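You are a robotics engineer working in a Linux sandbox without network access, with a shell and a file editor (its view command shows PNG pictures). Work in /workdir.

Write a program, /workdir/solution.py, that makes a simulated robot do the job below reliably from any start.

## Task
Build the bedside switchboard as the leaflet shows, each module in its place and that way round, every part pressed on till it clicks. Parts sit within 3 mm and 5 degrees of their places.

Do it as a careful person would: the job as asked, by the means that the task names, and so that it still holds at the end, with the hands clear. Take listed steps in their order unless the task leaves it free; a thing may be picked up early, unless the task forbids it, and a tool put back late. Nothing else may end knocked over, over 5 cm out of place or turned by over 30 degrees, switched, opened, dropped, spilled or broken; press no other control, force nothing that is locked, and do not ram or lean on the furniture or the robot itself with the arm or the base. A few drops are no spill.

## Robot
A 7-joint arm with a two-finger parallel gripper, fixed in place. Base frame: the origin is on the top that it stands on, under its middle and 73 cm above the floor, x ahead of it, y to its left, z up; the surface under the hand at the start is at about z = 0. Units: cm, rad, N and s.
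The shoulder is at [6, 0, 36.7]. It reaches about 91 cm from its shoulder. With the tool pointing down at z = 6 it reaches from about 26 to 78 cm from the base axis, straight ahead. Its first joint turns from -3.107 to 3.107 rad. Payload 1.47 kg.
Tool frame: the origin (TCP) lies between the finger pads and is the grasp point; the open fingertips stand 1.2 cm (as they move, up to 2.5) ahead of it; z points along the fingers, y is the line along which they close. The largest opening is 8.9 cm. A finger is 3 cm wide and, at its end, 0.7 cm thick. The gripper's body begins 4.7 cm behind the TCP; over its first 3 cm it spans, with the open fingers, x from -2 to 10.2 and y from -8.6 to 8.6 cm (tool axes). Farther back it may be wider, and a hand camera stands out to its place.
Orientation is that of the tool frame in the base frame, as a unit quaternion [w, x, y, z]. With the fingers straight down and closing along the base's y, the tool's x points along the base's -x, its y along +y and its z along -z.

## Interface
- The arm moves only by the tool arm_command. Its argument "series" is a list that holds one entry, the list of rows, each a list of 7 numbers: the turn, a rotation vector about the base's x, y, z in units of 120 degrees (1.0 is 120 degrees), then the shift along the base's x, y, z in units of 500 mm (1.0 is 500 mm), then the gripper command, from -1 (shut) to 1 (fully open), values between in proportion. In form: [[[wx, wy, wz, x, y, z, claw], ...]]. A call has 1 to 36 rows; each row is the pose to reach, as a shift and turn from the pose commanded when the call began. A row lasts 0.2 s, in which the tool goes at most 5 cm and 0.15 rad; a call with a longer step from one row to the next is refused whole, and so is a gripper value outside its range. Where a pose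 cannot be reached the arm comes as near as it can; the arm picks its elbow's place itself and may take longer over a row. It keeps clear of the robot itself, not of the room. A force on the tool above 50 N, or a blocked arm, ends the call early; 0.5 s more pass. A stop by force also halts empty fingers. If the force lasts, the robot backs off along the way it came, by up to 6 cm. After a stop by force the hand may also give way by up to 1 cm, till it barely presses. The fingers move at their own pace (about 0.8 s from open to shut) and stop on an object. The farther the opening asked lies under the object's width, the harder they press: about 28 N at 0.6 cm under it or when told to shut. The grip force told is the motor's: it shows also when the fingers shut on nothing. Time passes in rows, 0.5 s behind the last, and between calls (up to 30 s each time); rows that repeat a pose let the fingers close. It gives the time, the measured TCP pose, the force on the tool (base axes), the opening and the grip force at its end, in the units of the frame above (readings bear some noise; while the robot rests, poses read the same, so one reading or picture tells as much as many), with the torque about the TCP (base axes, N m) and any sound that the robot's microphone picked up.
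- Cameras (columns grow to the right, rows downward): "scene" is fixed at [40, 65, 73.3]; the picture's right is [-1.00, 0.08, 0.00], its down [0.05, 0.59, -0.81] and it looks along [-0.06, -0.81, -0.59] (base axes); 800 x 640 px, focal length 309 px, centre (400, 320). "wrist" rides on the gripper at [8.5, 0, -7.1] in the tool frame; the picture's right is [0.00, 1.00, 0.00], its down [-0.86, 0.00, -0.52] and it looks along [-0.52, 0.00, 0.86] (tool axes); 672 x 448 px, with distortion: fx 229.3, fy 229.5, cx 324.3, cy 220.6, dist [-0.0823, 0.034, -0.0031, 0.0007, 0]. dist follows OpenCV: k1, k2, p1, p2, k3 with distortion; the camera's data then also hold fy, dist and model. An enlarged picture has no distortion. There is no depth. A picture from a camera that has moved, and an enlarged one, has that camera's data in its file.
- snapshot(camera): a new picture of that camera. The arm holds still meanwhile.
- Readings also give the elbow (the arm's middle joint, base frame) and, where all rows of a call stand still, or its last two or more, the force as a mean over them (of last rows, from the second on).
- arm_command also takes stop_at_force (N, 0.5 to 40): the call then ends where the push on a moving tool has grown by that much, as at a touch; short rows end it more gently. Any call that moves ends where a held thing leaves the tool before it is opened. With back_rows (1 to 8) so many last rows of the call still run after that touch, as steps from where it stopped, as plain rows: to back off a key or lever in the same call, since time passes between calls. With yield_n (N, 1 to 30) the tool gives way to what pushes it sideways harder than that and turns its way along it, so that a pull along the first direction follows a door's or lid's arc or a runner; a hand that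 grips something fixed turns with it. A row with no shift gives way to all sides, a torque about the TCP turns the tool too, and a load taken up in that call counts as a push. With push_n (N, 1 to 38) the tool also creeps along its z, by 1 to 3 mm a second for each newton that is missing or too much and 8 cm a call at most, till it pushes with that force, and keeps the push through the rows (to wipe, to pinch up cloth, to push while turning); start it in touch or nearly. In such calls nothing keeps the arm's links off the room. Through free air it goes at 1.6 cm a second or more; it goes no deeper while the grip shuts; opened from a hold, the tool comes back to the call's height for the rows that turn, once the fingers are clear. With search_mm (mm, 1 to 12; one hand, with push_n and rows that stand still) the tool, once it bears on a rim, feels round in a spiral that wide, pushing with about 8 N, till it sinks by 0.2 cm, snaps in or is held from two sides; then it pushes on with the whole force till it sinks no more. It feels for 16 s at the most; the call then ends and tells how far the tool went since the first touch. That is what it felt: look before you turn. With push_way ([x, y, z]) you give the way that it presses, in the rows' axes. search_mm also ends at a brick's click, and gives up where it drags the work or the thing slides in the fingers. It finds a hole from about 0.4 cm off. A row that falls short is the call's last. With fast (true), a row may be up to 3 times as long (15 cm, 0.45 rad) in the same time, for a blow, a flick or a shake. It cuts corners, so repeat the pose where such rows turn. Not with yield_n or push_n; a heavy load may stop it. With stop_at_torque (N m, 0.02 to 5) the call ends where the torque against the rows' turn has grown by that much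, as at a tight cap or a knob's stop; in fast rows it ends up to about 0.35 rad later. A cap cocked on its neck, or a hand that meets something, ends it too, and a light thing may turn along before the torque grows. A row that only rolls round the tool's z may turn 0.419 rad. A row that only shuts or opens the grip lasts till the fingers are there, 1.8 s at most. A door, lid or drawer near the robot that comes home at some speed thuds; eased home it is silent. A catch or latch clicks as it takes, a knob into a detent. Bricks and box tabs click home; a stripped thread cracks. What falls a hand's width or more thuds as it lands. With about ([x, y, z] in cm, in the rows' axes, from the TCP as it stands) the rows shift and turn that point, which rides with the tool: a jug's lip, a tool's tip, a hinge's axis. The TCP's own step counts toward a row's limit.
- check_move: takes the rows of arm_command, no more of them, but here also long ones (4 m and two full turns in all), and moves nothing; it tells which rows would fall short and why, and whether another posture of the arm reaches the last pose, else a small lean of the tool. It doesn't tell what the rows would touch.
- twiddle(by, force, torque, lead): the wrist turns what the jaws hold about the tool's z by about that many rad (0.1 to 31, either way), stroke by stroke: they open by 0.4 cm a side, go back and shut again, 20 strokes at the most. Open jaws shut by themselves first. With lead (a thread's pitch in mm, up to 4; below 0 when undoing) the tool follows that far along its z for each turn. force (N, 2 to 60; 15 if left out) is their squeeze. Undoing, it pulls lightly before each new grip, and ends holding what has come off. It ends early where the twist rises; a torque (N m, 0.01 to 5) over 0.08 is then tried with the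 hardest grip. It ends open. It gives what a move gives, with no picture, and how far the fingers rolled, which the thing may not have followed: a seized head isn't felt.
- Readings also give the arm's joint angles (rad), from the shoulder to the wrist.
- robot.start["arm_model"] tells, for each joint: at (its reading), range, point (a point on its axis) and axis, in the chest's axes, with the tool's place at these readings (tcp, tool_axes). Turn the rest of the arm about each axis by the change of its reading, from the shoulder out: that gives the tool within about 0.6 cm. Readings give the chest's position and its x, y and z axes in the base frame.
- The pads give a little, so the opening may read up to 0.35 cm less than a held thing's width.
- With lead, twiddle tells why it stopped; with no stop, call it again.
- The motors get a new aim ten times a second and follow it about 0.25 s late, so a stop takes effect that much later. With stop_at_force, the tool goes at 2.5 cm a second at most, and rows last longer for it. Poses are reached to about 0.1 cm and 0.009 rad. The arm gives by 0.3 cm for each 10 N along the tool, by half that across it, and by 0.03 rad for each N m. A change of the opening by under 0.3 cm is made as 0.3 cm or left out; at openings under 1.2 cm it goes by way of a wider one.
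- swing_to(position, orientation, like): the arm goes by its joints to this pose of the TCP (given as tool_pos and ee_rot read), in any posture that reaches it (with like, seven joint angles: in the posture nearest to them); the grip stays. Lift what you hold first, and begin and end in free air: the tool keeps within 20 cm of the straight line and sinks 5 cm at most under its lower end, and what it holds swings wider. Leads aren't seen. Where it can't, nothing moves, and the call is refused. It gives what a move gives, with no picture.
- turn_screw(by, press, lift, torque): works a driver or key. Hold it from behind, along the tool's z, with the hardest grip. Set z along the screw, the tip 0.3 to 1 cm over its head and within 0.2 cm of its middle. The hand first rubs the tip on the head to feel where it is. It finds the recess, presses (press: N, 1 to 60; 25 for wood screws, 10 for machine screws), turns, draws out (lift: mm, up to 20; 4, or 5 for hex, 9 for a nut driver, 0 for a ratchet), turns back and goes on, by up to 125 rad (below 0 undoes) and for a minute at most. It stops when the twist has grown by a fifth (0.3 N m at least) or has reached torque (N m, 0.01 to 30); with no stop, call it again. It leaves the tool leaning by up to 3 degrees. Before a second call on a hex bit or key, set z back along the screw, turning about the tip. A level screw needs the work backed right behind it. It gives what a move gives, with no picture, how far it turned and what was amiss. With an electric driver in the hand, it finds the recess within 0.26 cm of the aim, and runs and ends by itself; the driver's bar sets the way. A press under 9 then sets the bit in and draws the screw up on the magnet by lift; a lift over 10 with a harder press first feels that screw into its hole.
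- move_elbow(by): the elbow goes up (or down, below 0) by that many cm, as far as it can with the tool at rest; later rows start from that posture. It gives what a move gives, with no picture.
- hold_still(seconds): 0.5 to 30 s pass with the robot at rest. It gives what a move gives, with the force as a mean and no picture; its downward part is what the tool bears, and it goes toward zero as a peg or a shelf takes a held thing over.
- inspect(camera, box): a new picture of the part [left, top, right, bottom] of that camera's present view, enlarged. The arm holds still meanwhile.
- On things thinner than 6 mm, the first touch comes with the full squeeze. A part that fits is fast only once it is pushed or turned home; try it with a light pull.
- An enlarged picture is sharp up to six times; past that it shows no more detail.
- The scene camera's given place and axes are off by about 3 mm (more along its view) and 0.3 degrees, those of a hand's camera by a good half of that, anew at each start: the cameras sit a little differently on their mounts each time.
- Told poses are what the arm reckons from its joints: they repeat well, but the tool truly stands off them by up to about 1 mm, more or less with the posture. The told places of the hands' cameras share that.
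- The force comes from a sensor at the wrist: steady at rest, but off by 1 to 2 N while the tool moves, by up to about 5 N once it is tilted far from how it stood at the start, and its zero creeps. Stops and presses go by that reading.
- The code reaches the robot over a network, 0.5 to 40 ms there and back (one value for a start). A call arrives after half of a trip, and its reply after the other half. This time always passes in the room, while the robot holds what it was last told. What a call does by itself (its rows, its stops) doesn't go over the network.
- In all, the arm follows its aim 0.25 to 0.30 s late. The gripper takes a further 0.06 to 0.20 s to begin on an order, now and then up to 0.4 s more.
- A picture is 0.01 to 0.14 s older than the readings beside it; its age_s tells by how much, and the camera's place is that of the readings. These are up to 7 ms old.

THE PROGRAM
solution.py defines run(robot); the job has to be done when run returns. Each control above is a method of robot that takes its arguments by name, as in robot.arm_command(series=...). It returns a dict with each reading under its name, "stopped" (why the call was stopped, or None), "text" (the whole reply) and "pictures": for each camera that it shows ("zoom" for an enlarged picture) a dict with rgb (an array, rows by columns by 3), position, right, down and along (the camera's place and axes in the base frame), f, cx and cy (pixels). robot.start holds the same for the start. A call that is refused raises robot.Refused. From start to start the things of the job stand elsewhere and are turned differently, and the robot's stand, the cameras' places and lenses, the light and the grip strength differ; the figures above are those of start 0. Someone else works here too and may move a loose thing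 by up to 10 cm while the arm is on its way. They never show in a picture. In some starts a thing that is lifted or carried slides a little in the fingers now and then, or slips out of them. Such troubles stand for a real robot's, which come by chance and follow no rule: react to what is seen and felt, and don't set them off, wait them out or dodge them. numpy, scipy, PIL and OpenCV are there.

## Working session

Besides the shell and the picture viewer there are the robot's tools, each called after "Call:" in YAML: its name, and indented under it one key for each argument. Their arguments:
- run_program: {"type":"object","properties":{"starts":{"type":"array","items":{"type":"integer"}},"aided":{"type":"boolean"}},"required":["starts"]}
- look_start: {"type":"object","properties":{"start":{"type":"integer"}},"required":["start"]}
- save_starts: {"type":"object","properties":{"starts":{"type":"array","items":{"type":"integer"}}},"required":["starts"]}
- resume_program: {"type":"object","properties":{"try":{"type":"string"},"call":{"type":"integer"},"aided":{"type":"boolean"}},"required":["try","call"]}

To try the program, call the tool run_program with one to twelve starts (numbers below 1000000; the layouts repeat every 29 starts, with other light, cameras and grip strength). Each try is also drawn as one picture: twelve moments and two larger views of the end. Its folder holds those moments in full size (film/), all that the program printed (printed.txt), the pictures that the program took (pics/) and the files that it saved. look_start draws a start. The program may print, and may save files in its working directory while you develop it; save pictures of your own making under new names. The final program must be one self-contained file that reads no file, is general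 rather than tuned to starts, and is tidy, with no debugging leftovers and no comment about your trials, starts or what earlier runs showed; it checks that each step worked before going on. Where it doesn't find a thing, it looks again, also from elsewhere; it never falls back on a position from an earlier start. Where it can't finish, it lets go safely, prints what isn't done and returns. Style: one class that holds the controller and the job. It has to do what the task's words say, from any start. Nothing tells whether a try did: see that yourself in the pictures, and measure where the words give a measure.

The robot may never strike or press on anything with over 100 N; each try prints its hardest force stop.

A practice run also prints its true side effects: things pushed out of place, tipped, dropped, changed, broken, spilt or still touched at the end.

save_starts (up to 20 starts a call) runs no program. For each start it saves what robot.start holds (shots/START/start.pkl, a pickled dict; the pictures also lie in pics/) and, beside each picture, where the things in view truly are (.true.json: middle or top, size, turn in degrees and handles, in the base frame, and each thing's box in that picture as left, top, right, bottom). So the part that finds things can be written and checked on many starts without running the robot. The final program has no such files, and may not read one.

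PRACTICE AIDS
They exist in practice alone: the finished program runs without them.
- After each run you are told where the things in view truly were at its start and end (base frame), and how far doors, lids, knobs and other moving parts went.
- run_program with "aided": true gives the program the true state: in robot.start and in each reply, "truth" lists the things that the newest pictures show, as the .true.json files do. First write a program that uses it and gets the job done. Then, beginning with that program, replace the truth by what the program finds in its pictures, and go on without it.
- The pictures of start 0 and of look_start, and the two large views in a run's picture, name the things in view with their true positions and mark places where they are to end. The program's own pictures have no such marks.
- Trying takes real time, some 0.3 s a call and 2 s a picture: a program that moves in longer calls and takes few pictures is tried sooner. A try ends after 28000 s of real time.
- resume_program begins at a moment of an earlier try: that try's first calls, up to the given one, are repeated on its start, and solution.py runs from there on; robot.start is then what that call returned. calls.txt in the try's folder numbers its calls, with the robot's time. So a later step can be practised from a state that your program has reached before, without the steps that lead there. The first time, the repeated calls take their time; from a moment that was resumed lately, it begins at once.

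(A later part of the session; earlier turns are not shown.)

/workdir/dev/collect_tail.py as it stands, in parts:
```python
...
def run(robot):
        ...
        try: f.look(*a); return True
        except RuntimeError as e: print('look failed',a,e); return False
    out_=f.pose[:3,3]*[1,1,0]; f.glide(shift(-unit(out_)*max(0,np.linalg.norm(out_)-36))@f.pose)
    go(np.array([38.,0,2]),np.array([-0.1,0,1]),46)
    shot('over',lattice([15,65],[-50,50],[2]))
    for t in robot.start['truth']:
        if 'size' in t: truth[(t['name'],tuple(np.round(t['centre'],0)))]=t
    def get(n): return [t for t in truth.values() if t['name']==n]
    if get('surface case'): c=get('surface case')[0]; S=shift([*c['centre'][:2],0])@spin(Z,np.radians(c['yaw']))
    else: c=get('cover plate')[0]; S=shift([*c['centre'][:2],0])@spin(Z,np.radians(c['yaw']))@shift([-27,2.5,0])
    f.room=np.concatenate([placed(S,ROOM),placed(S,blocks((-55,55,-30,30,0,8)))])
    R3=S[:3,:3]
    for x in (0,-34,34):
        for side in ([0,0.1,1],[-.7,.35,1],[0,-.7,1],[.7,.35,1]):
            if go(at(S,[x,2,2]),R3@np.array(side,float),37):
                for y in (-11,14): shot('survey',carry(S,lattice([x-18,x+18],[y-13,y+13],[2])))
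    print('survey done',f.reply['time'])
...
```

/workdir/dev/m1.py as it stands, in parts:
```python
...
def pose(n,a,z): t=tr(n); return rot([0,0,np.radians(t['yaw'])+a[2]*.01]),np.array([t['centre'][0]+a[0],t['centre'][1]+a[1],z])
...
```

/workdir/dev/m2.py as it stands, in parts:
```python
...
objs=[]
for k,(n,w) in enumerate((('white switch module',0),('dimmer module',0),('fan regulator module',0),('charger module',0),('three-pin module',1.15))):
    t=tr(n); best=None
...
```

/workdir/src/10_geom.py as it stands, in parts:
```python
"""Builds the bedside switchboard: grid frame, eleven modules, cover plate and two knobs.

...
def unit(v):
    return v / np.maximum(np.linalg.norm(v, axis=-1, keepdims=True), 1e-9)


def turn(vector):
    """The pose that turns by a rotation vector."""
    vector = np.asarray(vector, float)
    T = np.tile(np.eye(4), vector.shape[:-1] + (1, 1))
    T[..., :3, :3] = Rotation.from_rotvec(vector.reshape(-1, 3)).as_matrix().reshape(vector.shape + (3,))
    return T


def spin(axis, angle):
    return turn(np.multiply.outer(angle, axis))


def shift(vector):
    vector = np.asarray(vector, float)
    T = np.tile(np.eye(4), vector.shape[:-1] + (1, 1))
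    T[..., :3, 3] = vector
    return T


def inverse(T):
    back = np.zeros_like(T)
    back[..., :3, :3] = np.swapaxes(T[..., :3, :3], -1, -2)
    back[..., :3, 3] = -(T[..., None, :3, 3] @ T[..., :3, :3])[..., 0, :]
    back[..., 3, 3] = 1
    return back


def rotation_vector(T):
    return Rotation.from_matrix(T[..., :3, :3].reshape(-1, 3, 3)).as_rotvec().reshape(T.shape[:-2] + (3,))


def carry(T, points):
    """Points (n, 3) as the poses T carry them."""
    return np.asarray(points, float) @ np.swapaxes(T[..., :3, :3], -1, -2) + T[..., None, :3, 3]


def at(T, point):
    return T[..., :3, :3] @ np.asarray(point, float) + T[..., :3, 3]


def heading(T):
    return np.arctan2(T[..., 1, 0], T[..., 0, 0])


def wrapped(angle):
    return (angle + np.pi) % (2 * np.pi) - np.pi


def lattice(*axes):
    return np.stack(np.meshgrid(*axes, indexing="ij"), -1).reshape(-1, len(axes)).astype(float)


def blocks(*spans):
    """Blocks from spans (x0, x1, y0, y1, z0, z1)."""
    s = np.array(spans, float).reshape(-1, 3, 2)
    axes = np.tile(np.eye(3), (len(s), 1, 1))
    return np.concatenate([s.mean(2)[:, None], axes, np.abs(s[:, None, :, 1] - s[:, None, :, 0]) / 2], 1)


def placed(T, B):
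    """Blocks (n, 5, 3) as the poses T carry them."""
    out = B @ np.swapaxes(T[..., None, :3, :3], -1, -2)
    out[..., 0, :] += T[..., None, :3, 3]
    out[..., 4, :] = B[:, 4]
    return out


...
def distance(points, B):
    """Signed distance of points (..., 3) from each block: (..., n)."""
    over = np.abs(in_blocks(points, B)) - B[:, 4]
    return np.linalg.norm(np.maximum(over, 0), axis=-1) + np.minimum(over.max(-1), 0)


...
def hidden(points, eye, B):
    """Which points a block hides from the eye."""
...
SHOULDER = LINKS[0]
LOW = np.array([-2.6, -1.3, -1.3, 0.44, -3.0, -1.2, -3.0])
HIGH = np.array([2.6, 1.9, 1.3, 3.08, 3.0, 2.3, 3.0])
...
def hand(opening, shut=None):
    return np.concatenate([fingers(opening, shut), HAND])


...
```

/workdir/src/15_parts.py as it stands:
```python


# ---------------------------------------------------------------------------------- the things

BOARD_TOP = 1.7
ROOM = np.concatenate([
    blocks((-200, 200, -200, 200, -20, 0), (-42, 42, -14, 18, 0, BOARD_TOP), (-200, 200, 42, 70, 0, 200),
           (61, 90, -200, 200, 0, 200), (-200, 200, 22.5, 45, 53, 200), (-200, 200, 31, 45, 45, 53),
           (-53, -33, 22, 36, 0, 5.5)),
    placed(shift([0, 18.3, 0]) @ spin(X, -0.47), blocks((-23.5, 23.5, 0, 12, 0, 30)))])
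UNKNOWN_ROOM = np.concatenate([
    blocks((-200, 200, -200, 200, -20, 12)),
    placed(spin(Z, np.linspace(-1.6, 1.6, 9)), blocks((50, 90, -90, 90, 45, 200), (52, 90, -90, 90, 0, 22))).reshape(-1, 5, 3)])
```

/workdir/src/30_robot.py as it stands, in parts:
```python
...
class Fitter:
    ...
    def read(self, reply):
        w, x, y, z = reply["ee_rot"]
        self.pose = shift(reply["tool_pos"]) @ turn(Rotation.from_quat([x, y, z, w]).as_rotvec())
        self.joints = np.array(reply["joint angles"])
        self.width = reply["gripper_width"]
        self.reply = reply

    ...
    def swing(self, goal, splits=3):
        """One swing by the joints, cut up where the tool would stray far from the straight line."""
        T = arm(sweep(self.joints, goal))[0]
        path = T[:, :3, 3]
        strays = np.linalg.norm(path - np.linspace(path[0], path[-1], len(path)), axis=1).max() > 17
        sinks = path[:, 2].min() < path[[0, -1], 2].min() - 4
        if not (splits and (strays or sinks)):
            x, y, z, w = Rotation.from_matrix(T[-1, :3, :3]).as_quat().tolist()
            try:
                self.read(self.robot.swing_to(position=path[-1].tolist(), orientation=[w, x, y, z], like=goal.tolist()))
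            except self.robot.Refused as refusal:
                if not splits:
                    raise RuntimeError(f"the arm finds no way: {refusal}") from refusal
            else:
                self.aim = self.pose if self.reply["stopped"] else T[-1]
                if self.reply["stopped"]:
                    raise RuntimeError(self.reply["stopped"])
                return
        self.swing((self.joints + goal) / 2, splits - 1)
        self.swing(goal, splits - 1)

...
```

```bash
cd /workdir; python3 - <<'E'
import pickle,glob,numpy as np,cv2
np.set_printoptions(suppress=True,precision=2,linewidth=200)
n=0
for f in sorted(glob.glob('runs/014*/log.pkl')):
    for a,b,c in pickle.load(open(f,'rb')):
        n+=1
        if c is None: print('refused',a,b)
        elif np.abs(b-c).max()>0.05: print('differs',b,c)
print(n)
L=[];I=[];K=[]
for f in sorted(glob.glob('runs/01[24]*/survey.pkl')):
    o,t=pickle.load(open(f,'rb'))
    l=[x[1]['rgb'] for x in o if x[0]=='leaflet']
    if l: L.append(l[0])
    I+=[x[1]['rgb'] for x in o if x[0].startswith('ind')]; K+=[x[1]['rgb'] for x in o if x[0].startswith('small')]
def mont(ims,c,w,name):
    ims=[cv2.resize(i[:,:,::-1],(w,w*2//3),interpolation=cv2.INTER_AREA) for i in ims]
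    for k in range(-len(ims)%c): ims.append(ims[0]*0)
    cv2.imwrite(name,np.vstack([np.hstack(ims[i:i+c]) for i in range(0,len(ims),c)]))
mont(L,3,510,'/tmp/a.jpg'); mont([i[74:374,111:561] for i in I+K],9,171,'/tmp/b.jpg')
E
```

```text
differs [ 0.97 -0.26  0.    2.76 -0.86  1.06  2.64] [ 0.91 -0.25  0.06  2.76 -0.85  1.04  2.63]
differs [-0.55 -0.04 -0.    2.26  0.34  1.09  1.34] [-0.45 -0.04 -0.1   2.26  0.33  1.1   1.35]
differs [-0.04 -0.38  0.    2.31 -2.35 -0.82  1.34] [-0.1  -0.38  0.05  2.31 -2.32 -0.83  1.32]
differs [ 0.3  -0.23  0.    2.43 -1.93 -0.2   2.88] [ 0.29 -0.24 -0.    2.48 -1.76 -0.2   2.68]
differs [ 0.97 -0.26  0.    2.76 -0.86  1.06  2.64] [ 0.9  -0.26  0.07  2.77 -0.85  1.04  2.63]
differs [-0.55 -0.04 -0.    2.26  0.34  1.09  1.34] [-0.44 -0.04 -0.1   2.26  0.34  1.09  1.34]
differs [0.12 0.19 0.   2.16 0.64 0.45 0.71] [ 0.17  0.19 -0.06  2.16  0.65  0.45  0.71]
differs [ 0.89 -0.02  0.    2.69 -0.69  0.93 -1.15] [ 0.52 -0.02  0.38  2.69 -0.68  0.92 -1.16]
differs [-0.74  0.24 -0.    2.76 -2.09 -0.68 -2.3 ] [-0.69  0.24 -0.06  2.77 -2.08 -0.69 -2.31]
differs [ 0.3  -0.23  0.    2.43 -1.93 -0.2   2.88] [ 0.26 -0.23  0.03  2.47 -1.77 -0.21  2.71]
differs [-0.14 -0.15  0.    2.86  1.03 -0.89 -0.81] [-0.2  -0.15  0.05  2.87  1.01 -0.89 -0.79]
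differs [-0.69 -0.05 -0.    2.17  0.21  1.32 -2.32] [-0.62 -0.05 -0.07  2.17  0.2   1.31 -2.32]
differs [-0.31 -0.05 -0.04  2.37 -0.12  1.37 -1.76] [-0.47 -0.05  0.11  2.37 -0.11  1.36 -1.77]
differs [ 0.08 -0.03 -0.    2.4  -0.39  1.33 -1.18] [-0.26 -0.04  0.34  2.4  -0.38  1.33 -1.19]
differs [ 0.03 -0.01  0.    2.22 -0.25  1.25 -1.38] [-0.27 -0.01  0.3   2.22 -0.24  1.25 -1.38]
differs [0.23 0.22 0.   2.4  1.53 0.38 0.41] [0.17 0.23 0.07 2.4  1.53 0.37 0.4 ]
differs [ 0.36  0.02  0.    2.28  0.05  1.4  -1.45] [ 0.2   0.02  0.15  2.28  0.05  1.4  -1.45]
differs [ 1.29  0.01 -0.    2.28 -0.42  0.64 -1.07] [ 1.23  0.01  0.06  2.28 -0.42  0.64 -1.07]
differs [-0.42 -0.1  -0.    2.29 -0.3   1.46  0.09] [-0.54 -0.1   0.12  2.29 -0.3   1.46  0.08]
differs [-0.02 -0.08  0.    2.53 -2.1  -0.1  -2.56] [ 0.05 -0.08 -0.07  2.52 -2.14 -0.1  -2.52]
differs [ 0.61  0.1  -0.    2.21 -0.56  0.6  -0.61] [ 0.5   0.1   0.11  2.2  -0.58  0.6  -0.59]
differs [ 0.15 -0.02  0.    2.42  0.7   0.4   0.68] [ 0.23 -0.02 -0.09  2.41  0.7   0.4   0.68]
differs [-1.38  0.26  0.04  2.17  0.3   1.51  0.69] [-1.44  0.26  0.1   2.17  0.29  1.5   0.7 ]
differs [ 0.44 -0.65  0.    2.85 -1.02 -0.34  0.94] [ 0.47 -0.65 -0.01  2.87 -0.95 -0.34  0.88]
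differs [ 0.47 -1.2  -0.01  2.87 -0.95 -0.34  0.88] [ 1.83 -0.98 -0.11  2.72  1.27 -1.08 -1.38]
differs [-0.4  -0.09  0.    2.37  2.12 -0.8  -0.26] [-0.34 -0.09 -0.06  2.37  2.12 -0.81 -0.26]
differs [ 0.14 -0.56  0.    2.85 -0.7  -0.03  2.58] [ 0.11 -0.56  0.04  2.85 -0.62 -0.04  2.52]
differs [ 0.07 -0.13 -0.    2.75 -1.17  1.08  2.54] [-0.02 -0.13  0.1   2.75 -1.17  1.07  2.54]
differs [-1.3   0.23 -0.    1.93  0.33  1.23  1.64] [-1.21  0.23 -0.1   1.93  0.35  1.24  1.62]
differs [-1.08  0.13 -0.01  1.74  0.05  1.18  2.02] [-1.03  0.13 -0.06  1.74  0.06  1.18  2.01]
differs [-1.42  0.07  0.    2.06 -0.26  1.34  2.33] [-1.36  0.07 -0.06  2.06 -0.25  1.34  2.33]
differs [-1.96  0.31 -0.    1.8   0.11  1.41  1.09] [-1.91  0.3  -0.06  1.8   0.13  1.41  1.08]
differs [-0.56 -0.   -0.    2.59 -1.84  0.95  2.56] [-0.74 -0.    0.18  2.58 -1.84  0.95  2.56]
differs [ 0.05 -0.06 -0.    2.59 -0.69  0.87 -1.14] [-0.13 -0.06  0.17  2.59 -0.68  0.86 -1.15]
differs [-0.77 -0.07 -0.    2.76  0.65  0.66  0.77] [-0.68 -0.07 -0.09  2.76  0.64  0.66  0.77]
differs [-0.25 -0.15  0.    2.55  2.66  0.45  2.09] [-0.17 -0.14 -0.08  2.55  2.67  0.45  2.08]
differs [ 0.19 -0.14  0.    2.49 -0.46 -0.17 -0.12] [ 0.24 -0.14 -0.03  2.5  -0.36 -0.17 -0.21]
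differs [-0.24 -0.04 -0.01  2.47 -0.16 -0.82  0.86] [-0.13 -0.04 -0.12  2.46 -0.17 -0.83  0.86]
differs [-0.48 -0.05  0.    2.52 -2.16 -0.84 -0.56] [-0.25 -0.05 -0.23  2.52 -2.16 -0.84 -0.55]
differs [ 0.06 -0.31 -0.11  2.65 -0.23 -0.33  0.89] [ 0.03 -0.31 -0.09  2.64 -0.29 -0.33  0.95]
differs [ 0.3   0.06  0.02  2.24 -0.11  1.38 -1.81] [ 0.13  0.06  0.18  2.24 -0.12  1.38 -1.8 ]
differs [ 1.38  0.07  0.    2.04 -0.17  1.38  2.48] [ 1.26  0.07  0.13  2.04 -0.18  1.38  2.48]
differs [0.66 0.14 0.01 2.27 0.66 1.14 1.04] [0.59 0.14 0.08 2.27 0.65 1.13 1.05]
differs [ 1.25  0.09 -0.    2.59 -1.32  0.25 -2.14] [ 1.13  0.09  0.12  2.59 -1.32  0.26 -2.14]
refused [ 1.1  -0.47  0.14  2.59 -1.32  0.25 -2.14] [ 0.27 -1.17  0.    2.29 -2.3  -0.05 -0.97]
refused [ 0.67 -0.82  0.08  2.44 -1.84  0.08 -1.52] [ 0.27 -1.17  0.    2.29 -2.3  -0.05 -0.97]
differs [ 0.27 -1.17  0.    2.29 -2.3  -0.05 -0.97] [ 0.28 -1.18 -0.01  2.3  -2.24 -0.04 -1.03]
differs [ 0.49 -0.61  0.    2.27  2.1  -0.04 -2.11] [ 0.43 -0.61  0.05  2.29  2.02 -0.01 -2.  ]
refused [ 0.3  -0.63 -0.    2.5   1.33 -0.12 -2.07] [ 0.3  -1.18 -0.    2.5   1.33 -0.12 -2.07]
differs [ 0.3  -1.18 -0.    2.5   1.33 -0.12 -2.07] [ 0.56 -1.15 -0.04  2.4   1.62 -0.34 -2.47]
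differs [-0.37 -0.67  0.    2.48  2.56  0.19 -2.8 ] [-0.45 -0.68  0.07  2.5   2.52  0.21 -2.72]
differs [ 0.31  0.06  0.01  2.24 -0.11  1.38 -1.81] [ 0.15  0.06  0.16  2.24 -0.12  1.38 -1.8 ]
differs [ 1.38  0.07  0.    2.04 -0.17  1.38  2.48] [ 1.27  0.07  0.12  2.04 -0.18  1.38  2.48]
differs [ 1.39  0.09 -0.    2.59 -1.28  0.31 -2.05] [ 1.31  0.1   0.07  2.59 -1.28  0.31 -2.05]
differs [ 1.14 -0.02  0.    2.71 -0.35  1.07 -1.1 ] [ 0.95 -0.02  0.18  2.7  -0.35  1.07 -1.11]
differs [ 0.62  0.1   0.09  2.61 -1.59  0.19 -1.15] [ 0.72  0.1  -0.01  2.61 -1.6   0.17 -1.14]
differs [ 0.29  0.21 -0.    2.51 -2.83 -0.7  -1.18] [ 0.36  0.21 -0.08  2.52 -2.81 -0.69 -1.2 ]
differs [ 0.49 -0.61  0.    2.27  2.1  -0.04 -2.11] [ 0.42 -0.61  0.05  2.29  2.02 -0.01 -2.  ]
refused [ 0.26 -0.62  0.03  2.48  1.39 -0.09 -2.12] [ 0.26 -1.17  0.03  2.48  1.39 -0.09 -2.12]
differs [ 0.26 -1.17  0.03  2.48  1.39 -0.09 -2.12] [ 0.56 -1.15 -0.02  2.39  1.64 -0.35 -2.5 ]
differs [ 0.15 -0.65  0.    2.31 -1.85  0.09  1.33] [ 0.2  -0.65 -0.03  2.31 -1.86  0.12  1.32]
differs [-0.28 -0.06  0.    2.74 -1.69  0.12 -1.63] [-0.34 -0.07  0.05  2.74 -1.67  0.11 -1.66]
differs [-0.37 -0.67  0.    2.48  2.56  0.19 -2.8 ] [-0.45 -0.68  0.07  2.5   2.51  0.21 -2.71]
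279
```

View /tmp/a.jpg

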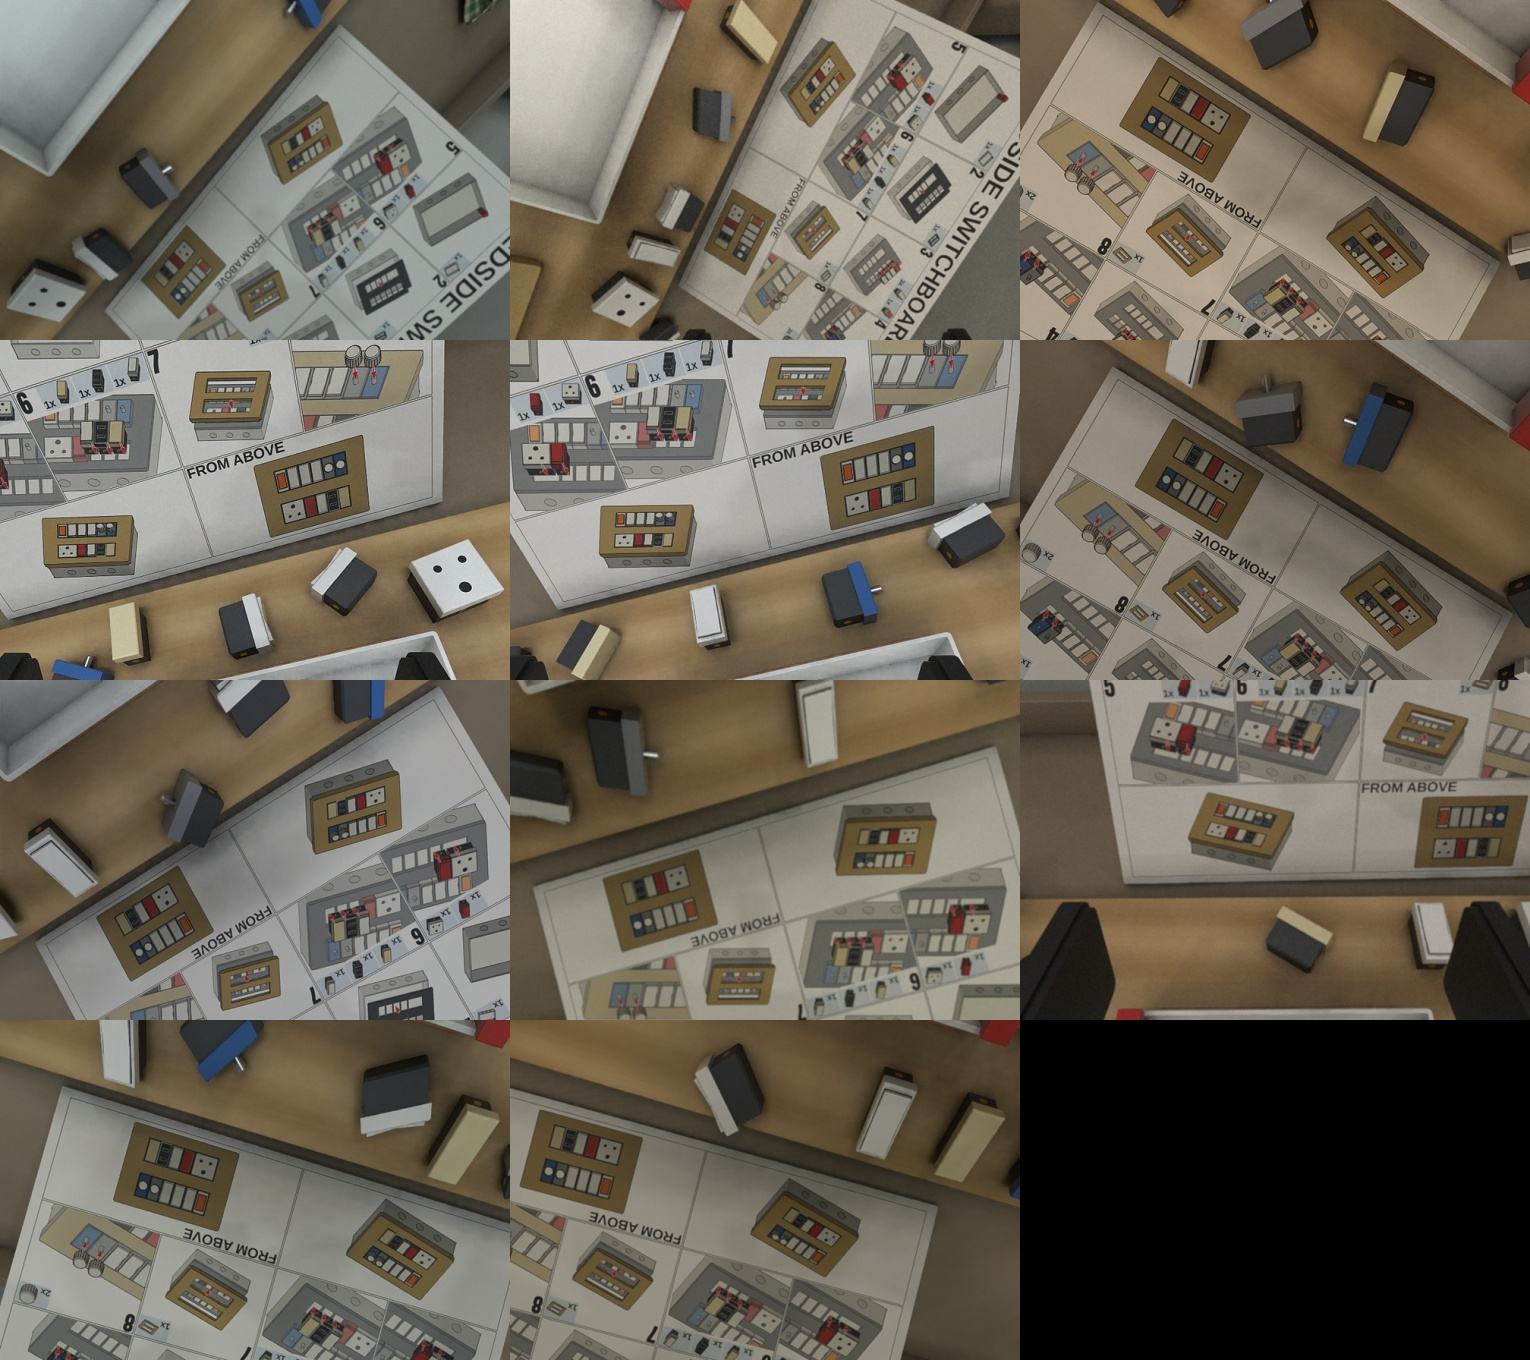

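View /tmp/b.jpg

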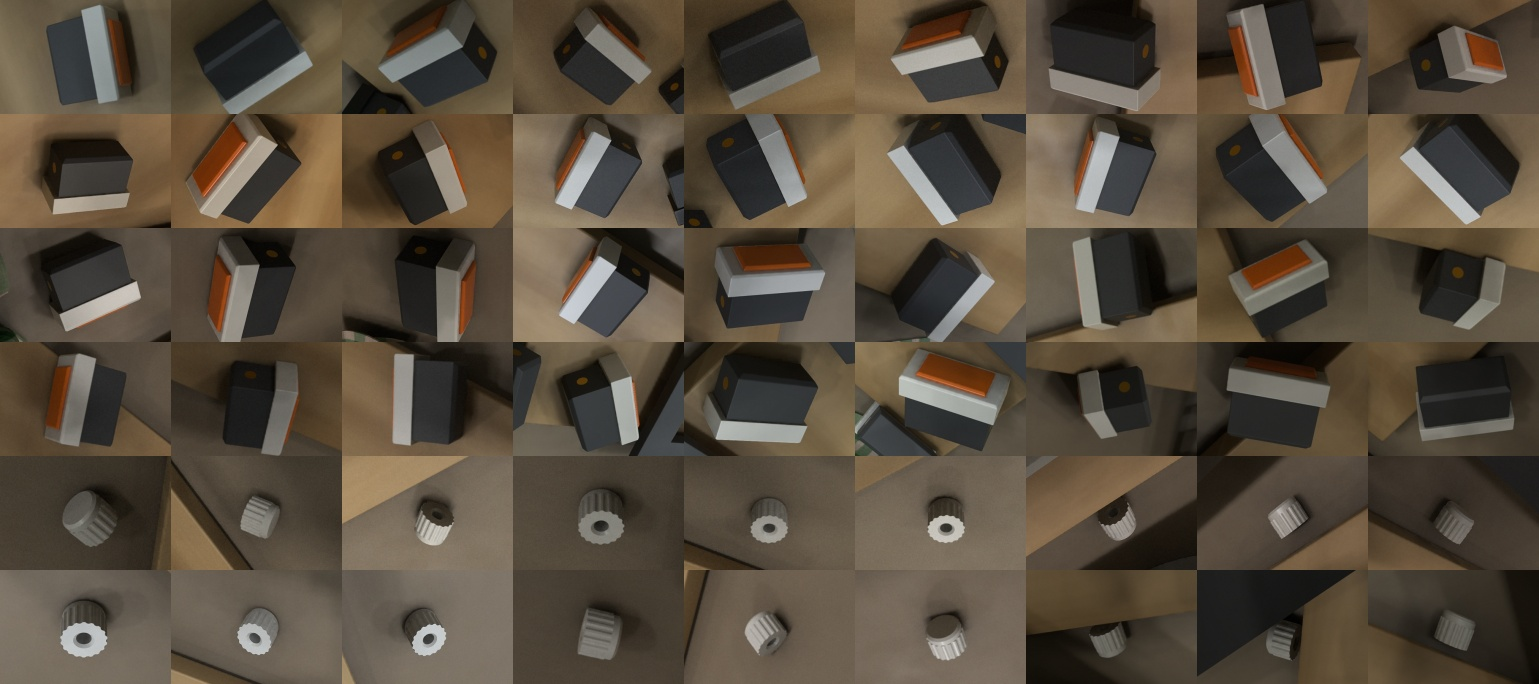

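```bash
cd /workdir
sed -i 's/LOW = np.array(\[-2.6, -1.3,/LOW = np.array([-2.6, -0.95,/' src/10_geom.py
cat >> src/15_parts.py <<'E'


def outline(ring, z, up, bevel=0.0, step=0.4, crease=1):
    """Marks along a level edge. A mark is its place, the two faces' normals, and (bevel, crease, 0).

    The ring runs anticlockwise round the solid. A crease also shows where both faces are in view.
    """
    marks = []
    for a, b in zip(ring, np.roll(ring, -1, 0)):
        count = max(1, round(np.linalg.norm(b - a) / step))
        outward = unit(np.array([b[1] - a[1], a[0] - b[0], 0]))
        marks += [[[*(a + s * (b - a)), z], outward, up * Z, [bevel, crease, 0]] for s in np.linspace(0, 1, count + 2)[1:-1]]
    return np.array(marks)


def uprights(ring, heights, bevel=0.0, crease=1):
    """Marks along the upright edges of a prism."""
    sides = np.roll(ring, -1, 0) - ring
    outward = unit(np.column_stack([sides[:, 1], -sides[:, 0], np.zeros(len(ring))]))
    return np.array([[[*ring[i], z], outward[i - 1], outward[i], [bevel, crease, 0]] for i in range(len(ring)) for z in heights])


def oblong(x, y, middle=(0, 0)):
    return np.array([[-x, -y], [x, -y], [x, y], [-x, y]]) + middle


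def circle(radius, count):
    angle = np.arange(count) * 2 * np.pi / count
    return radius * np.column_stack([np.cos(angle), np.sin(angle)])


def shape(solid, *marks):
    return SimpleNamespace(blocks=solid, marks=np.concatenate(marks))


def module(half, *tops):
    """A module, with its origin under the middle of its body."""
    body, cap = oblong(half - 0.1, 2.0), oblong(half, 2.25)
    solid = blocks((0.1 - half, half - 0.1, -2, 2, 0, 2.2), (-half, half, -2.25, 2.25, 2.2, 3.3), *tops)
    return shape(solid, outline(body, 0, -1, 0.2), uprights(body, np.linspace(0.45, 1.9, 5)),
                 outline(cap, 2.2, -1), outline(cap, 3.3, 1, 0.1), uprights(cap, [2.45, 2.7, 2.95]))


PITCH, ROW = 2.3, 3.5
SLOTS = [(x * PITCH, ROW, 1.04) for x in np.arange(6) - 2.5] + [(-2 * PITCH, -ROW, 2.19)] + \
        [(x * PITCH, -ROW, 1.04) for x in np.arange(4) - 0.5]
ORDER = ["indicator", "switch", "switch", "switch", "dimmer", "fan", "socket", "red", "switch", "charger", "blank"]
ROCKER, SHAFT = (-0.85, 0.85, -1.9, 1.9, 3.3, 3.55), (-0.3, 0.3, -0.3, 0.3, 3.3, 4.3)
GRID_RIM = np.array([[-10, -7.5], [10, -7.5], [10, 7.5], [-8.25, 7.5], [-8.25, 5.75], [-10, 5.75]])
SHAPES = {
    "case": shape(blocks((-10, 10, -7.5, -7.2, 0, 4.8), (-10, 10, 7.2, 7.5, 0, 4.8), (-10, -9.7, -7.5, 7.5, 0, 4.8),
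                         (9.7, 10, -7.5, 7.5, 0, 4.8), (-10, -8.45, 5.95, 7.5, 0, 5.6), (-8, 8, -8.9, 8.9, 0, 1.3),
                         (-11.4, 11.4, -6, 6, 0, 1.3)),
                  outline(oblong(10, 7.5), 4.8, 1, step=0.6), uprights(oblong(10, 7.5), np.linspace(1, 4.2, 6)),
                  outline(oblong(0.775, 0.775, (-9.225, 6.725)), 5.6, 1)),
    "grid": shape(blocks((-10, 10, -7.5, 7.5, 0, 1.4)), outline(GRID_RIM, 1.4, 1, step=0.6),
                  *[outline(oblong(half, 2.05, (x, y))[::-1], 1.4, 1, step=0.7) for x, y, half in SLOTS]),
    "cover": shape(blocks((-10.45, 10.45, -7.95, 7.95, 0, 1.6)), outline(oblong(10.45, 7.95), 1.6, 1, step=0.6),
                   *[outline(oblong(7, 2.35, (0, y))[::-1], 1.6, 1, step=0.6) for y in (-ROW, ROW)]),
    "knob": shape(blocks((-0.9, 0.9, -0.9, 0.9, 0, 1.5)), outline(circle(0.93, 20), 0, -1),
                  outline(circle(0.93, 20), 1.5, 1, 0.15), uprights(circle(0.93, 20), np.linspace(0.2, 1.2, 5), crease=0)),
    "socket": module(2.25), "charger": module(1.1), "blank": module(1.1), "switch": module(1.1, ROCKER),
    "red": module(1.1, ROCKER), "dimmer": module(1.1, SHAFT), "fan": module(1.1, SHAFT),
    "indicator": module(1.1, (-0.7, 0.7, -1.6, 1.6, 3.3, 3.5))}
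E
cat > src/20_vision.py <<'E'


# ---------------------------------------------------------------------------------- seeing

TONES = np.array([[1 / 3, 1, 0], [1 / 3, -1, 1], [1 / 3, 0, -1]], np.float32)
CONTRAST = np.array([1, 2, 2], np.float32)


def view_of(picture, mount, in_front):
    """A picture with its camera. Its tones are brightness, red over green and green over blue, as logs."""
    told = np.eye(4)
    told[:3] = np.column_stack([picture[key] for key in ("right", "down", "along", "position")])
    tones = np.log(cv2.GaussianBlur(picture["rgb"].astype(np.float32), (0, 0), 0.8) + 8) @ TONES
    return SimpleNamespace(told=told, pose=told @ mount, f=picture["f"], tones=tones, in_front=in_front,
                           centre=np.array([picture["cx"], picture["cy"]]) - 0.5)


def project(view, points):
    """The points' pixels, and whether they lie in the picture."""
    rays = (points - view.pose[:3, 3]) @ view.pose[:3, :3]
    pixels = rays[..., :2] / np.maximum(rays[..., 2:], 0.5) * view.f + view.centre
    return pixels, (rays[..., 2] > 2) & (pixels > 2).all(-1) & (pixels < np.array(view.tones.shape[1::-1]) - 3).all(-1)


def sample(image, pixels):
    flat = pixels.reshape(-1, 2).astype(np.float32)
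    padded = np.concatenate([flat, np.zeros((512 - len(flat) % 512, 2), np.float32)]).reshape(-1, 512, 2)
    values = cv2.remap(image, padded, None, cv2.INTER_LINEAR, borderMode=cv2.BORDER_REPLICATE)
    return values.reshape((-1,) + image.shape[2:])[:len(flat)].reshape(pixels.shape[:-1] + image.shape[2:])


def in_sight(view, points, others):
    """The points' pixels, and whether neither the hand nor other blocks hide them."""
    pixels, seen = project(view, points)
    if seen.any():
        eye, middle = view.pose[:3, 3], points[seen].mean(0)
        spread = np.linalg.norm(points[seen] - middle, axis=1).max()
        screens = np.concatenate([view.in_front, others])
        share = np.linspace(0, 1, 25)[:, None]
        near = distance(middle + share * (eye - middle), screens) < (1 - share) * spread + np.linalg.norm(eye - middle) / 48
        seen[seen] = ~hidden(points[seen], eye, screens[near.any(0)])
    return pixels, seen


def edges_in_view(form, T, view, others):
    """The places and directions of the shape's edge marks that the camera sees."""
    place, first, second, extra = form.marks.transpose(1, 0, 2)
    eye = at(inverse(T), view.pose[:3, 3])
    a, b = ((eye - place) * first).sum(1), ((eye - place) * second).sum(1)
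    both = (a > 0) & (b > 0)
    shown = ((a > 0) != (b > 0)) | (both & (extra[:, 1] > 0))
    if len(form.blocks) > 1:
        shown[shown] = ~hidden((place + 0.02 * (first + second))[shown], eye, form.blocks)
    share = np.where(both, 0.5, (a > 0) != (a + b > 0))[:, None]
    points = carry(T, (place - extra[:, :1] * (share * second + (1 - share) * first))[shown])
    seen = in_sight(view, points, others)[1]
    return points[seen], unit(np.cross(first, second))[shown][seen] @ T[:3, :3].T


def edge_equations(form, T, views, others, reach):
    """Normal equations that draw the shape (first six) and the camera's mount (last six) onto the pictures' edges.

    Also gives the share of the marks that lie on an edge already.
    """
    H, g, hits, count = np.zeros((12, 12)), np.zeros(12), 0, 1e-9
    for view in views:
        points, ways = edges_in_view(form, T, view, others)
        if len(points) < 8:
            continue
        R = view.pose[:3, :3]
        rays, pixels = (points - view.pose[:3, 3]) @ R, project(view, points)[0]
        along = unit(project(view, points + 0.01 * ways)[0] - pixels)
        across = along[:, ::-1] * [1, -1]
        grain = np.median(rays[:, 2]) / view.f
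        pace = max(1.0, reach / grain / 14)
        last = int(max(reach / grain / pace, 2)) + 2
        offsets = np.arange(-last, last + 1) * pace
        strip = pixels[:, None, None] + across[:, None, None] * offsets[:, None, None] \
            + along[:, None, None] * (np.linspace(-0.12, 0.12, 5)[:, None] / grain)
        profile = sample(view.tones, strip).mean(2) * CONTRAST
        slope = np.linalg.norm(profile[:, 2:] - profile[:, :-2], axis=2)
        inner = slope[:, 1:-1]
        peak = (inner >= slope[:, :-2]) & (inner >= slope[:, 2:])
        best = (peak * inner / (inner + 0.3) * np.exp(-(offsets[2:-2] / offsets[-2]) ** 2)).argmax(1)
        rows = np.arange(len(best))
        left, top, right = slope[rows, best], slope[rows, best + 1], slope[rows, best + 2]
        error = (offsets[best + 2] + 0.5 * pace * (left - right) / np.minimum(left - 2 * top + right, -1e-6)) * grain
        clear = np.clip((top - 0.03) / 0.07, 0, 1) * peak[rows, best]
        noise = np.hypot(0.7 * grain, 0.025)
        weight = clear / (1 + (error / max(noise, reach / 2.5)) ** 2) ** 2 / noise ** 2 / 4
        normal = np.column_stack([across, -(across * rays[:, :2]).sum(1) / rays[:, 2]])
        J = np.hstack([normal @ R.T, np.cross(points - T[:3, 3], normal @ R.T), -normal, -np.cross(rays, normal)])
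        H += J.T @ (J * weight[:, None])
        g += J.T @ (weight * error)
        hits += (clear * np.exp(-0.5 * (error / (1.5 * noise)) ** 2)).sum()
        count += len(points)
    return H, g, hits / max(count, 25)


def nudged(T, change):
    """The pose shifted, and turned about its own origin."""
    out = turn(change[3:]) @ T
    out[:3, 3] = T[:3, 3] + change[:3]
    return out


def fit(form, T, views, others, reaches=(0.5, 0.35, 0.25, 0.15, 0.1), slack=(1, 1, 1, 0.3, 0.3, 0.3), axes=np.eye(3)):
    """The pose near T at which the shape's edges lie on the pictures', and how well they do.

    The slack tells how far off T may be, in shift along and turn about the axes.
    """
    both = np.kron(np.eye(2), axes)
    prior, start, match = both @ np.diag(1 / np.square(slack)) @ both.T, T, 0
    for reach in reaches:
        H, g, match = edge_equations(form, T, views, others, reach)
        gone = np.concatenate([(T - start)[:3, 3], rotation_vector(T @ inverse(start))])
        T = nudged(T, np.linalg.solve(H[:6, :6] + prior, g[:6] - prior @ gone))
    return T, match


def calibrate(parts, views):
    """How the camera truly sits on its mount, from large parts seen in several views. Corrects views and parts."""
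    mount, nothing = np.eye(4), blocks()
    prior = np.diag(1 / np.square([0.15, 0.15, 0.2, 0.004, 0.004, 0.004])) * 10
    for reach in (0.4, 0.3, 0.2, 0.15, 0.12, 0.1):
        A, b = prior.copy(), -prior @ np.concatenate([mount[:3, 3], rotation_vector(mount)])
        systems = [edge_equations(SHAPES[part.kind], part.pose, views, nothing, reach)[:2] for part in parts]
        for H, g in systems:
            link = np.linalg.solve(H[:6, :6] + np.eye(6), H[:6, 6:]).T
            A += H[6:, 6:] - link @ H[:6, 6:]
            b += g[6:] - link @ g[:6]
        change = np.linalg.solve(A, b)
        mount = mount @ shift(change[:3]) @ turn(change[3:])
        for part, (H, g) in zip(parts, systems):
            part.pose = nudged(part.pose, np.linalg.solve(H[:6, :6] + np.eye(6), g[:6] - H[:6, 6:] @ change))
        for view in views:
            view.pose = view.told @ mount
    return mount


def tones_at(points, views, others):
    """The tones that each view shows at the points; not a number where it doesn't see them."""
    tones = np.full((len(views),) + points.shape, np.nan)
    for row, view in zip(tones, views):
        pixels, seen = in_sight(view, points, others)
        row[seen] = sample(view.tones, pixels[seen])
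    return tones


def usual(tones):
    """The median of the tones that were seen, or None."""
    tones = tones.reshape(-1, 3)
    tones = tones[np.isfinite(tones[:, 0])]
    return np.median(tones, 0) if len(tones) else None


def flat_guesses(form, floor, views, frame, span, count=4):
    """Poses at which a level shape's top outline matches the pictures best, up to half a turn."""
    cell, size = 0.35, 38
    xs, ys = np.arange(span[0], span[1], cell), np.arange(span[2], span[3], cell)
    marks = form.marks[form.marks[:, 2, 2] > 0.5]
    marks = marks[marks[:, 0, 2] == marks[0, 0, 2]]
    points = carry(frame, lattice(xs, ys, [floor + marks[0, 0, 2]])).reshape(len(xs), len(ys), 3)
    field, seen = np.zeros((len(xs), len(ys), 2), np.float32), np.full((len(xs), len(ys), 1), 0.5, np.float32)
    for view in views:
        pixels, inside = project(view, points)
        dx, dy = np.gradient(sample(cv2.blur(view.tones, (3, 3)), pixels) * CONTRAST, axis=(0, 1))
        lines = np.stack([(dx * dx - dy * dy).sum(2), (2 * dx * dy).sum(2)], 2)
        field += inside[..., None] * lines / ((dx * dx + dy * dy).sum(2, keepdims=True) + 0.006)
        seen += inside[..., None]
    field = cv2.copyMakeBorder(cv2.GaussianBlur(field / seen, (0, 0), 0.6), *[size] * 4, cv2.BORDER_CONSTANT)
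    yaws, scores = np.arange(0, np.pi, np.pi / 72), []
    for yaw in yaws:
        i, j = np.rint(carry(spin(Z, yaw), marks[:, 0])[:, :2] / cell + size).astype(int).T
        angle = 2 * (np.arctan2(marks[:, 1, 1], marks[:, 1, 0]) + yaw)
        template = np.zeros((2 * size + 1, 2 * size + 1, 2), np.float32)
        template[i, j] = np.column_stack([np.cos(angle), np.sin(angle)])
        scores.append(cv2.matchTemplate(field, template, cv2.TM_CCORR))
    score, yaw, guesses = np.max(scores, 0), yaws[np.argmax(scores, 0)], []
    for _ in range(count):
        i, j = np.unravel_index(score.argmax(), score.shape)
        guesses.append(frame @ shift([xs[i], ys[j], floor]) @ spin(Z, yaw[i, j]))
        score[max(i - 3, 0):i + 4, max(j - 3, 0):j + 4] = -np.inf
    return guesses


def find_case(views):
    """The case's pose: a rim with a bright floor inside, darker all round, and a red post in a corner."""
    form, nothing, best = SHAPES["case"], blocks(), (0.3, None)
    for guess in flat_guesses(form, BOARD_TOP, views, np.eye(4), (10, 70, -55, 55), 8):
        for T in (guess, guess @ spin(Z, np.pi)):
            T, match = fit(form, T, views, nothing, (0.8, 0.5, 0.4, 0.3), (1, 1, 0.02, 0.002, 0.002, 0.1))
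            spots = lattice([-6, 0, 6], [-4, 0, 4], [4.8]), lattice([-13, 13], [-6, 0, 6], [0]), np.array([[-9.2, 6.7, 5.6]])
            inside, outside, post = [usual(tones_at(carry(T, points), views, nothing)) for points in spots]
            if all(tone is not None for tone in (inside, outside, post)) and match > best[0] and post[1] - inside[1] > 0.4 \
                    and inside[0] - inside[2] > outside[0] - outside[2] + 0.3:
                best = match, T
    return best[1]


def find_plate(kind, views, site, span, floors=(BOARD_TOP,)):
    """The pose of the grid or the cover, or None."""
    form, best = SHAPES[kind], (0.45, None)
    for floor in floors:
        for guess in flat_guesses(form, floor, views, site, span, 3):
            for T in (guess, guess @ spin(Z, np.pi))[:2 if kind == "grid" else 1]:
                T, match = fit(form, T, views, blocks(), (0.6, 0.4, 0.3, 0.2, 0.15))
                best = (match, T) if match > best[0] else best
                print(kind, round(match, 2), end='; ')
    return best[1]
E
cat > dev/lib.py <<'E'
import glob,pickle,time,sys
for _f in sorted(glob.glob('/workdir/src/[0-9]*.py')): exec(compile(open(_f).read(),_f,'exec'))
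np.set_printoptions(suppress=True,precision=2,linewidth=200)
NAMES={'surface case':'case','grid frame':'grid','cover plate':'cover','indicator module':'indicator','white switch module':'switch','dimmer module':'dimmer','fan regulator module':'fan','three-pin module':'socket','red switch module':'red','charger module':'charger','blank module':'blank','small knob':'knob'}
SETS={int(f.split('start')[1].split('/')[0]):f for f in glob.glob('/workdir/runs/01[24]*/survey.pkl')}
def load(n):
    o,t=pickle.load(open(SETS[n],'rb'))
    V={}
    for tag,p,T,w,q in o: V.setdefault(tag,[]).append(view_of(p,np.eye(4),placed(T,hand(w)))); V[tag][-1].rgb=p['rgb']
    return V,[dict(x,kind=NAMES[x['name']]) for x in t if x['name'] in NAMES]
def mont(ims,c,w,name):
    ims=[cv2.resize(i,(w,w*i.shape[0]//i.shape[1]),interpolation=cv2.INTER_AREA) for i in ims]
    for k in range(-len(ims)%c): ims.append(ims[0]*0)
    cv2.imwrite(name,np.vstack([np.hstack(ims[i:i+c]) for i in range(0,len(ims),c)]))
def draw(view,things,im=None):
    im=(255*(view.rgb[:,:,::-1]/255)**.7).astype(np.uint8).copy() if im is None else im
    for kind,T in things:
        p,_=edges_in_view(SHAPES[kind],T,view,blocks())
        for u in project(view,p)[0]: cv2.circle(im,(int(u[0]*8),int(u[1]*8)),9,(0,255,0),-1,16,3)
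    return im
E
cat > dev/t_big.py <<'E'
from lib import *
out={}
for n in sorted(SETS):
    V,truth=load(n); t0=time.time()
    def err(kind,T):
        t=[x for x in truth if x['kind']==kind][0]
        if T is None: return 'NONE'
        return '%s %.1f tilt %.1f z %.2f'%((T[:2,3]-t['centre'][:2]),np.degrees(wrapped(heading(T)-np.radians(t['yaw']))),np.degrees(np.arccos(min(1,T[2,2]))),T[2,3])
    C=find_case(V['over']); print(n,'case',err('case',C),round(time.time()-t0,1))
    if C is None: continue
    C,m=fit(SHAPES['case'],C,V['survey'],blocks())
    site=shift([*C[:2,3],0])@spin(Z,heading(C))
    parts=[SimpleNamespace(kind='case',pose=C)]+[SimpleNamespace(kind=k,pose=find_plate(k,V['survey'],site,(-52,52,-26,20))) for k in ('grid','cover')]
    print(); parts=[p for p in parts if p.pose is not None]
    M=calibrate(parts,V['survey']); print('  mount',M[:3,3],np.degrees(rotation_vector(M)),round(time.time()-t0,1))
    for p in parts: print('   ',p.kind,err(p.kind,p.pose),round(fit(SHAPES[p.kind],p.pose,V['survey'],blocks(),(.12,))[1],2))
    out[n]=(M,parts)
pickle.dump(out,open('/workdir/dev/big.pkl','wb'))
E
cd dev; timeout 500 python3 t_big.py
```

```text
0 case [-0.05 -0.21] 0.1 tilt 0.0 z 1.70 0.5
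grid 0.69; grid 0.64; grid 0.48; grid 0.51; grid 0.49; grid 0.47; cover 0.54; cover 0.43; cover 0.44; 
  mount [ 0.04  0.1  -0.05] [-0.07  0.02  0.06] 2.8
    case [ 0.04 -0.01] 0.0 tilt 0.0 z 1.55 0.87
    grid [ 0.07 -0.13] -0.6 tilt 0.8 z 1.66 0.88
    cover [ 0.12 -0.1 ] 0.1 tilt 0.6 z 1.59 0.92
3 case [0.03 0.21] -0.3 tilt 0.0 z 1.70 0.5
grid 0.61; grid 0.64; grid 0.5; grid 0.49; grid 0.46; grid 0.47; cover 0.65; cover 0.52; cover 0.51; 
  mount [-0.01  0.03 -0.01] [-0.    0.01 -0.04] 2.9
    case [0.04 0.09] -0.1 tilt 0.2 z 1.59 0.63
    grid [0.16 0.16] -0.2 tilt 0.7 z 1.68 0.59
    cover [0.11 0.04] -0.0 tilt 0.6 z 1.62 0.67
4 case [-0.24 -0.05] -0.0 tilt 0.0 z 1.70 0.4
grid 0.74; grid 0.7; grid 0.5; grid 0.52; grid 0.57; grid 0.55; cover 0.6; cover 0.31; cover 0.42; 
  mount [-0.02  0.08  0.06] [-0.13 -0.01 -0.06] 2.7
    case [0.04 0.06] -0.1 tilt 0.3 z 1.73 0.77
    grid [0.03 0.11] -0.3 tilt 0.2 z 1.61 0.8
    cover [-0.01  0.03] -0.1 tilt 0.3 z 1.59 0.84
5 case NONE 0.5
7 case [ 0.03 -0.08] -0.2 tilt 0.0 z 1.71 0.6
grid 0.64; grid 0.69; grid 0.54; grid 0.52; grid 0.47; grid 0.48; cover 0.75; cover 0.4; cover 0.51; 
  mount [ 0.09 -0.   -0.01] [-0.07  0.03 -0.09] 2.9
    case [-0.05 -0.  ] 0.0 tilt 0.0 z 1.75 0.86
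    grid [-0.05 -0.1 ] 0.3 tilt 0.2 z 1.66 0.86
    cover [ 0.01 -0.01] 0.1 tilt 0.1 z 1.66 0.93
8 case [ 0.3  -0.12] -0.1 tilt 0.0 z 1.70 0.5
grid 0.69; grid 0.73; grid 0.52; grid 0.51; grid 0.47; grid 0.49; cover 0.88; cover 0.24; cover 0.62; 
  mount [-0.07 -0.11  0.11] [ 0.07  0.06 -0.11] 2.7
    case [0.07 0.  ] 0.0 tilt 0.1 z 1.69 0.84
    grid [0.09 0.01] 0.1 tilt 0.2 z 1.61 0.89
    cover [ 0.1  -0.07] 0.0 tilt 0.1 z 1.61 0.94
9 case [-0.08 -0.15] -0.0 tilt 0.0 z 1.70 0.5
grid 0.75; grid 0.71; grid 0.51; grid 0.5; grid 0.51; grid 0.53; cover 0.8; cover 0.56; cover 0.54; 
  mount [-0.04 -0.04 -0.09] [ 0.05 -0.06 -0.01] 2.9
    case [-0.   -0.05] 0.1 tilt 0.1 z 1.60 0.0
    grid [ 0.15 -0.02] -0.3 tilt 0.1 z 1.51 0.0
    cover [ 0.   -0.07] 0.0 tilt 0.2 z 1.50 0.93
10 case [ 0.38 -0.06] -0.2 tilt 0.0 z 1.70 0.5
grid 0.72; grid 0.68; grid 0.52; grid 0.51; grid 0.47; grid 0.5; cover 0.7; cover 0.28; cover 0.49; 
  mount [-0.03 -0.07  0.25] [ 0.03 -0.05 -0.05] 2.7
    case [ 0.1 -0. ] -0.0 tilt 0.6 z 1.74 0.74
    grid [ 0.05 -0.01] -0.4 tilt 0.2 z 1.58 0.82
    cover [0.   0.04] -0.0 tilt 0.2 z 1.60 0.87
12 case [-0.05 -0.4 ] -0.2 tilt 0.0 z 1.70 0.5
grid 0.61; grid 0.57; grid 0.46; grid 0.45; grid 0.46; grid 0.48; cover 0.6; cover 0.47; cover 0.37; 
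  mount [0.04 0.15 0.26] [-0.02  0.12 -0.12] 3.0
    case [-0.02 -0.1 ] 0.1 tilt 0.9 z 1.57 0.71
    grid [-0.02  0.  ] -0.4 tilt 0.3 z 1.62 0.88
    cover [-0.04  0.08] -0.1 tilt 0.2 z 1.67 0.92
13 case [ 0.43 -0.25] -0.2 tilt 0.0 z 1.70 0.6
grid 0.46; grid 0.43; grid 0.35; grid 0.37; grid 0.34; grid 0.33; cover 0.67; cover 0.27; cover 0.54; 
  mount [-0. -0.  0.] [ 0.  0. -0.] 3.1
    case [ 0.21 -0.02] -0.4 tilt 1.2 z 1.58 0.49
    grid [-0.02  0.03] 0.1 tilt 0.3 z 1.67 0.43
    cover [-0.07  0.02] -0.0 tilt 0.2 z 1.69 0.36
16 case [ 0.17 -0.07] -0.1 tilt 0.1 z 1.71 0.6
grid 0.71; grid 0.75; grid 0.5; grid 0.51; grid 0.54; grid 0.53; cover 0.76; cover 0.56; cover 0.55; 
  mount [-0.04  0.02 -0.05] [-0.02 -0.07  0.05] 3.0
    case [ 0.   -0.05] 0.1 tilt 0.1 z 1.66 0.84
    grid [0.03 0.02] 0.7 tilt 0.2 z 1.47 0.8
    cover [ 0.01 -0.06] 0.1 tilt 0.1 z 1.57 0.86
19 case [ 0.2  -0.09] 0.2 tilt 0.0 z 1.70 0.5
grid 0.61; grid 0.58; grid 0.46; grid 0.48; grid 0.46; grid 0.45; cover 0.52; cover 0.24; cover 0.4; 
  mount [-0.15 -0.   -0.06] [ 0.03 -0.15  0.02] 3.0
    case [-0.01 -0.02] -0.1 tilt 0.1 z 1.67 0.82
    grid [-0.01 -0.05] -0.5 tilt 0.1 z 1.60 0.9
    cover [-0.04 -0.05] -0.0 tilt 0.4 z 1.62 0.88
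```

```bash
cd /workdir/dev; cat > /tmp/t.py <<'E'
from lib import *
B=pickle.load(open('big.pkl','rb'))
for n in (9,13):
    V,truth=load(n); M,parts=B[n]
    for v in V['survey']: v.pose=v.told@M
    for p in parts[:2]:
        print(n,p.kind,[(round(r[2],2),'%.0e'%np.abs(r[0]).max()) for r in (edge_equations(SHAPES[p.kind],p.pose,[v],blocks(),.12) for v in V['survey']) if np.abs(r[0]).max()!=0])
ims=[draw(v,[(p.kind,p.pose) for p in parts]) for v in V['survey'][:16]]
V,_=load(5); ims[-1]=V['over'][0].rgb[:,:,::-1]
mont(ims,4,384,'/tmp/a.jpg')
E
PYTHONPATH=. python3 /tmp/t.py
```

```text
Traceback (most recent call last):
  File "/tmp/t.py", line 1, in <module>
    from lib import *
  File "/workdir/dev/lib.py", line 2, in <module>
    for _f in sorted(glob.glob('/workdir/src/[0-9]*.py')): exec(compile(open(_f).read(),_f,'exec'))
                                                           ~~~~^^^^^^^^^^^^^^^^^^^^^^^^^^^^^^^^^^^^
  File "/workdir/src/10_geom.py", line 8, in <module>
    import cv2
ModuleNotFoundError: No module named 'cv2'
```

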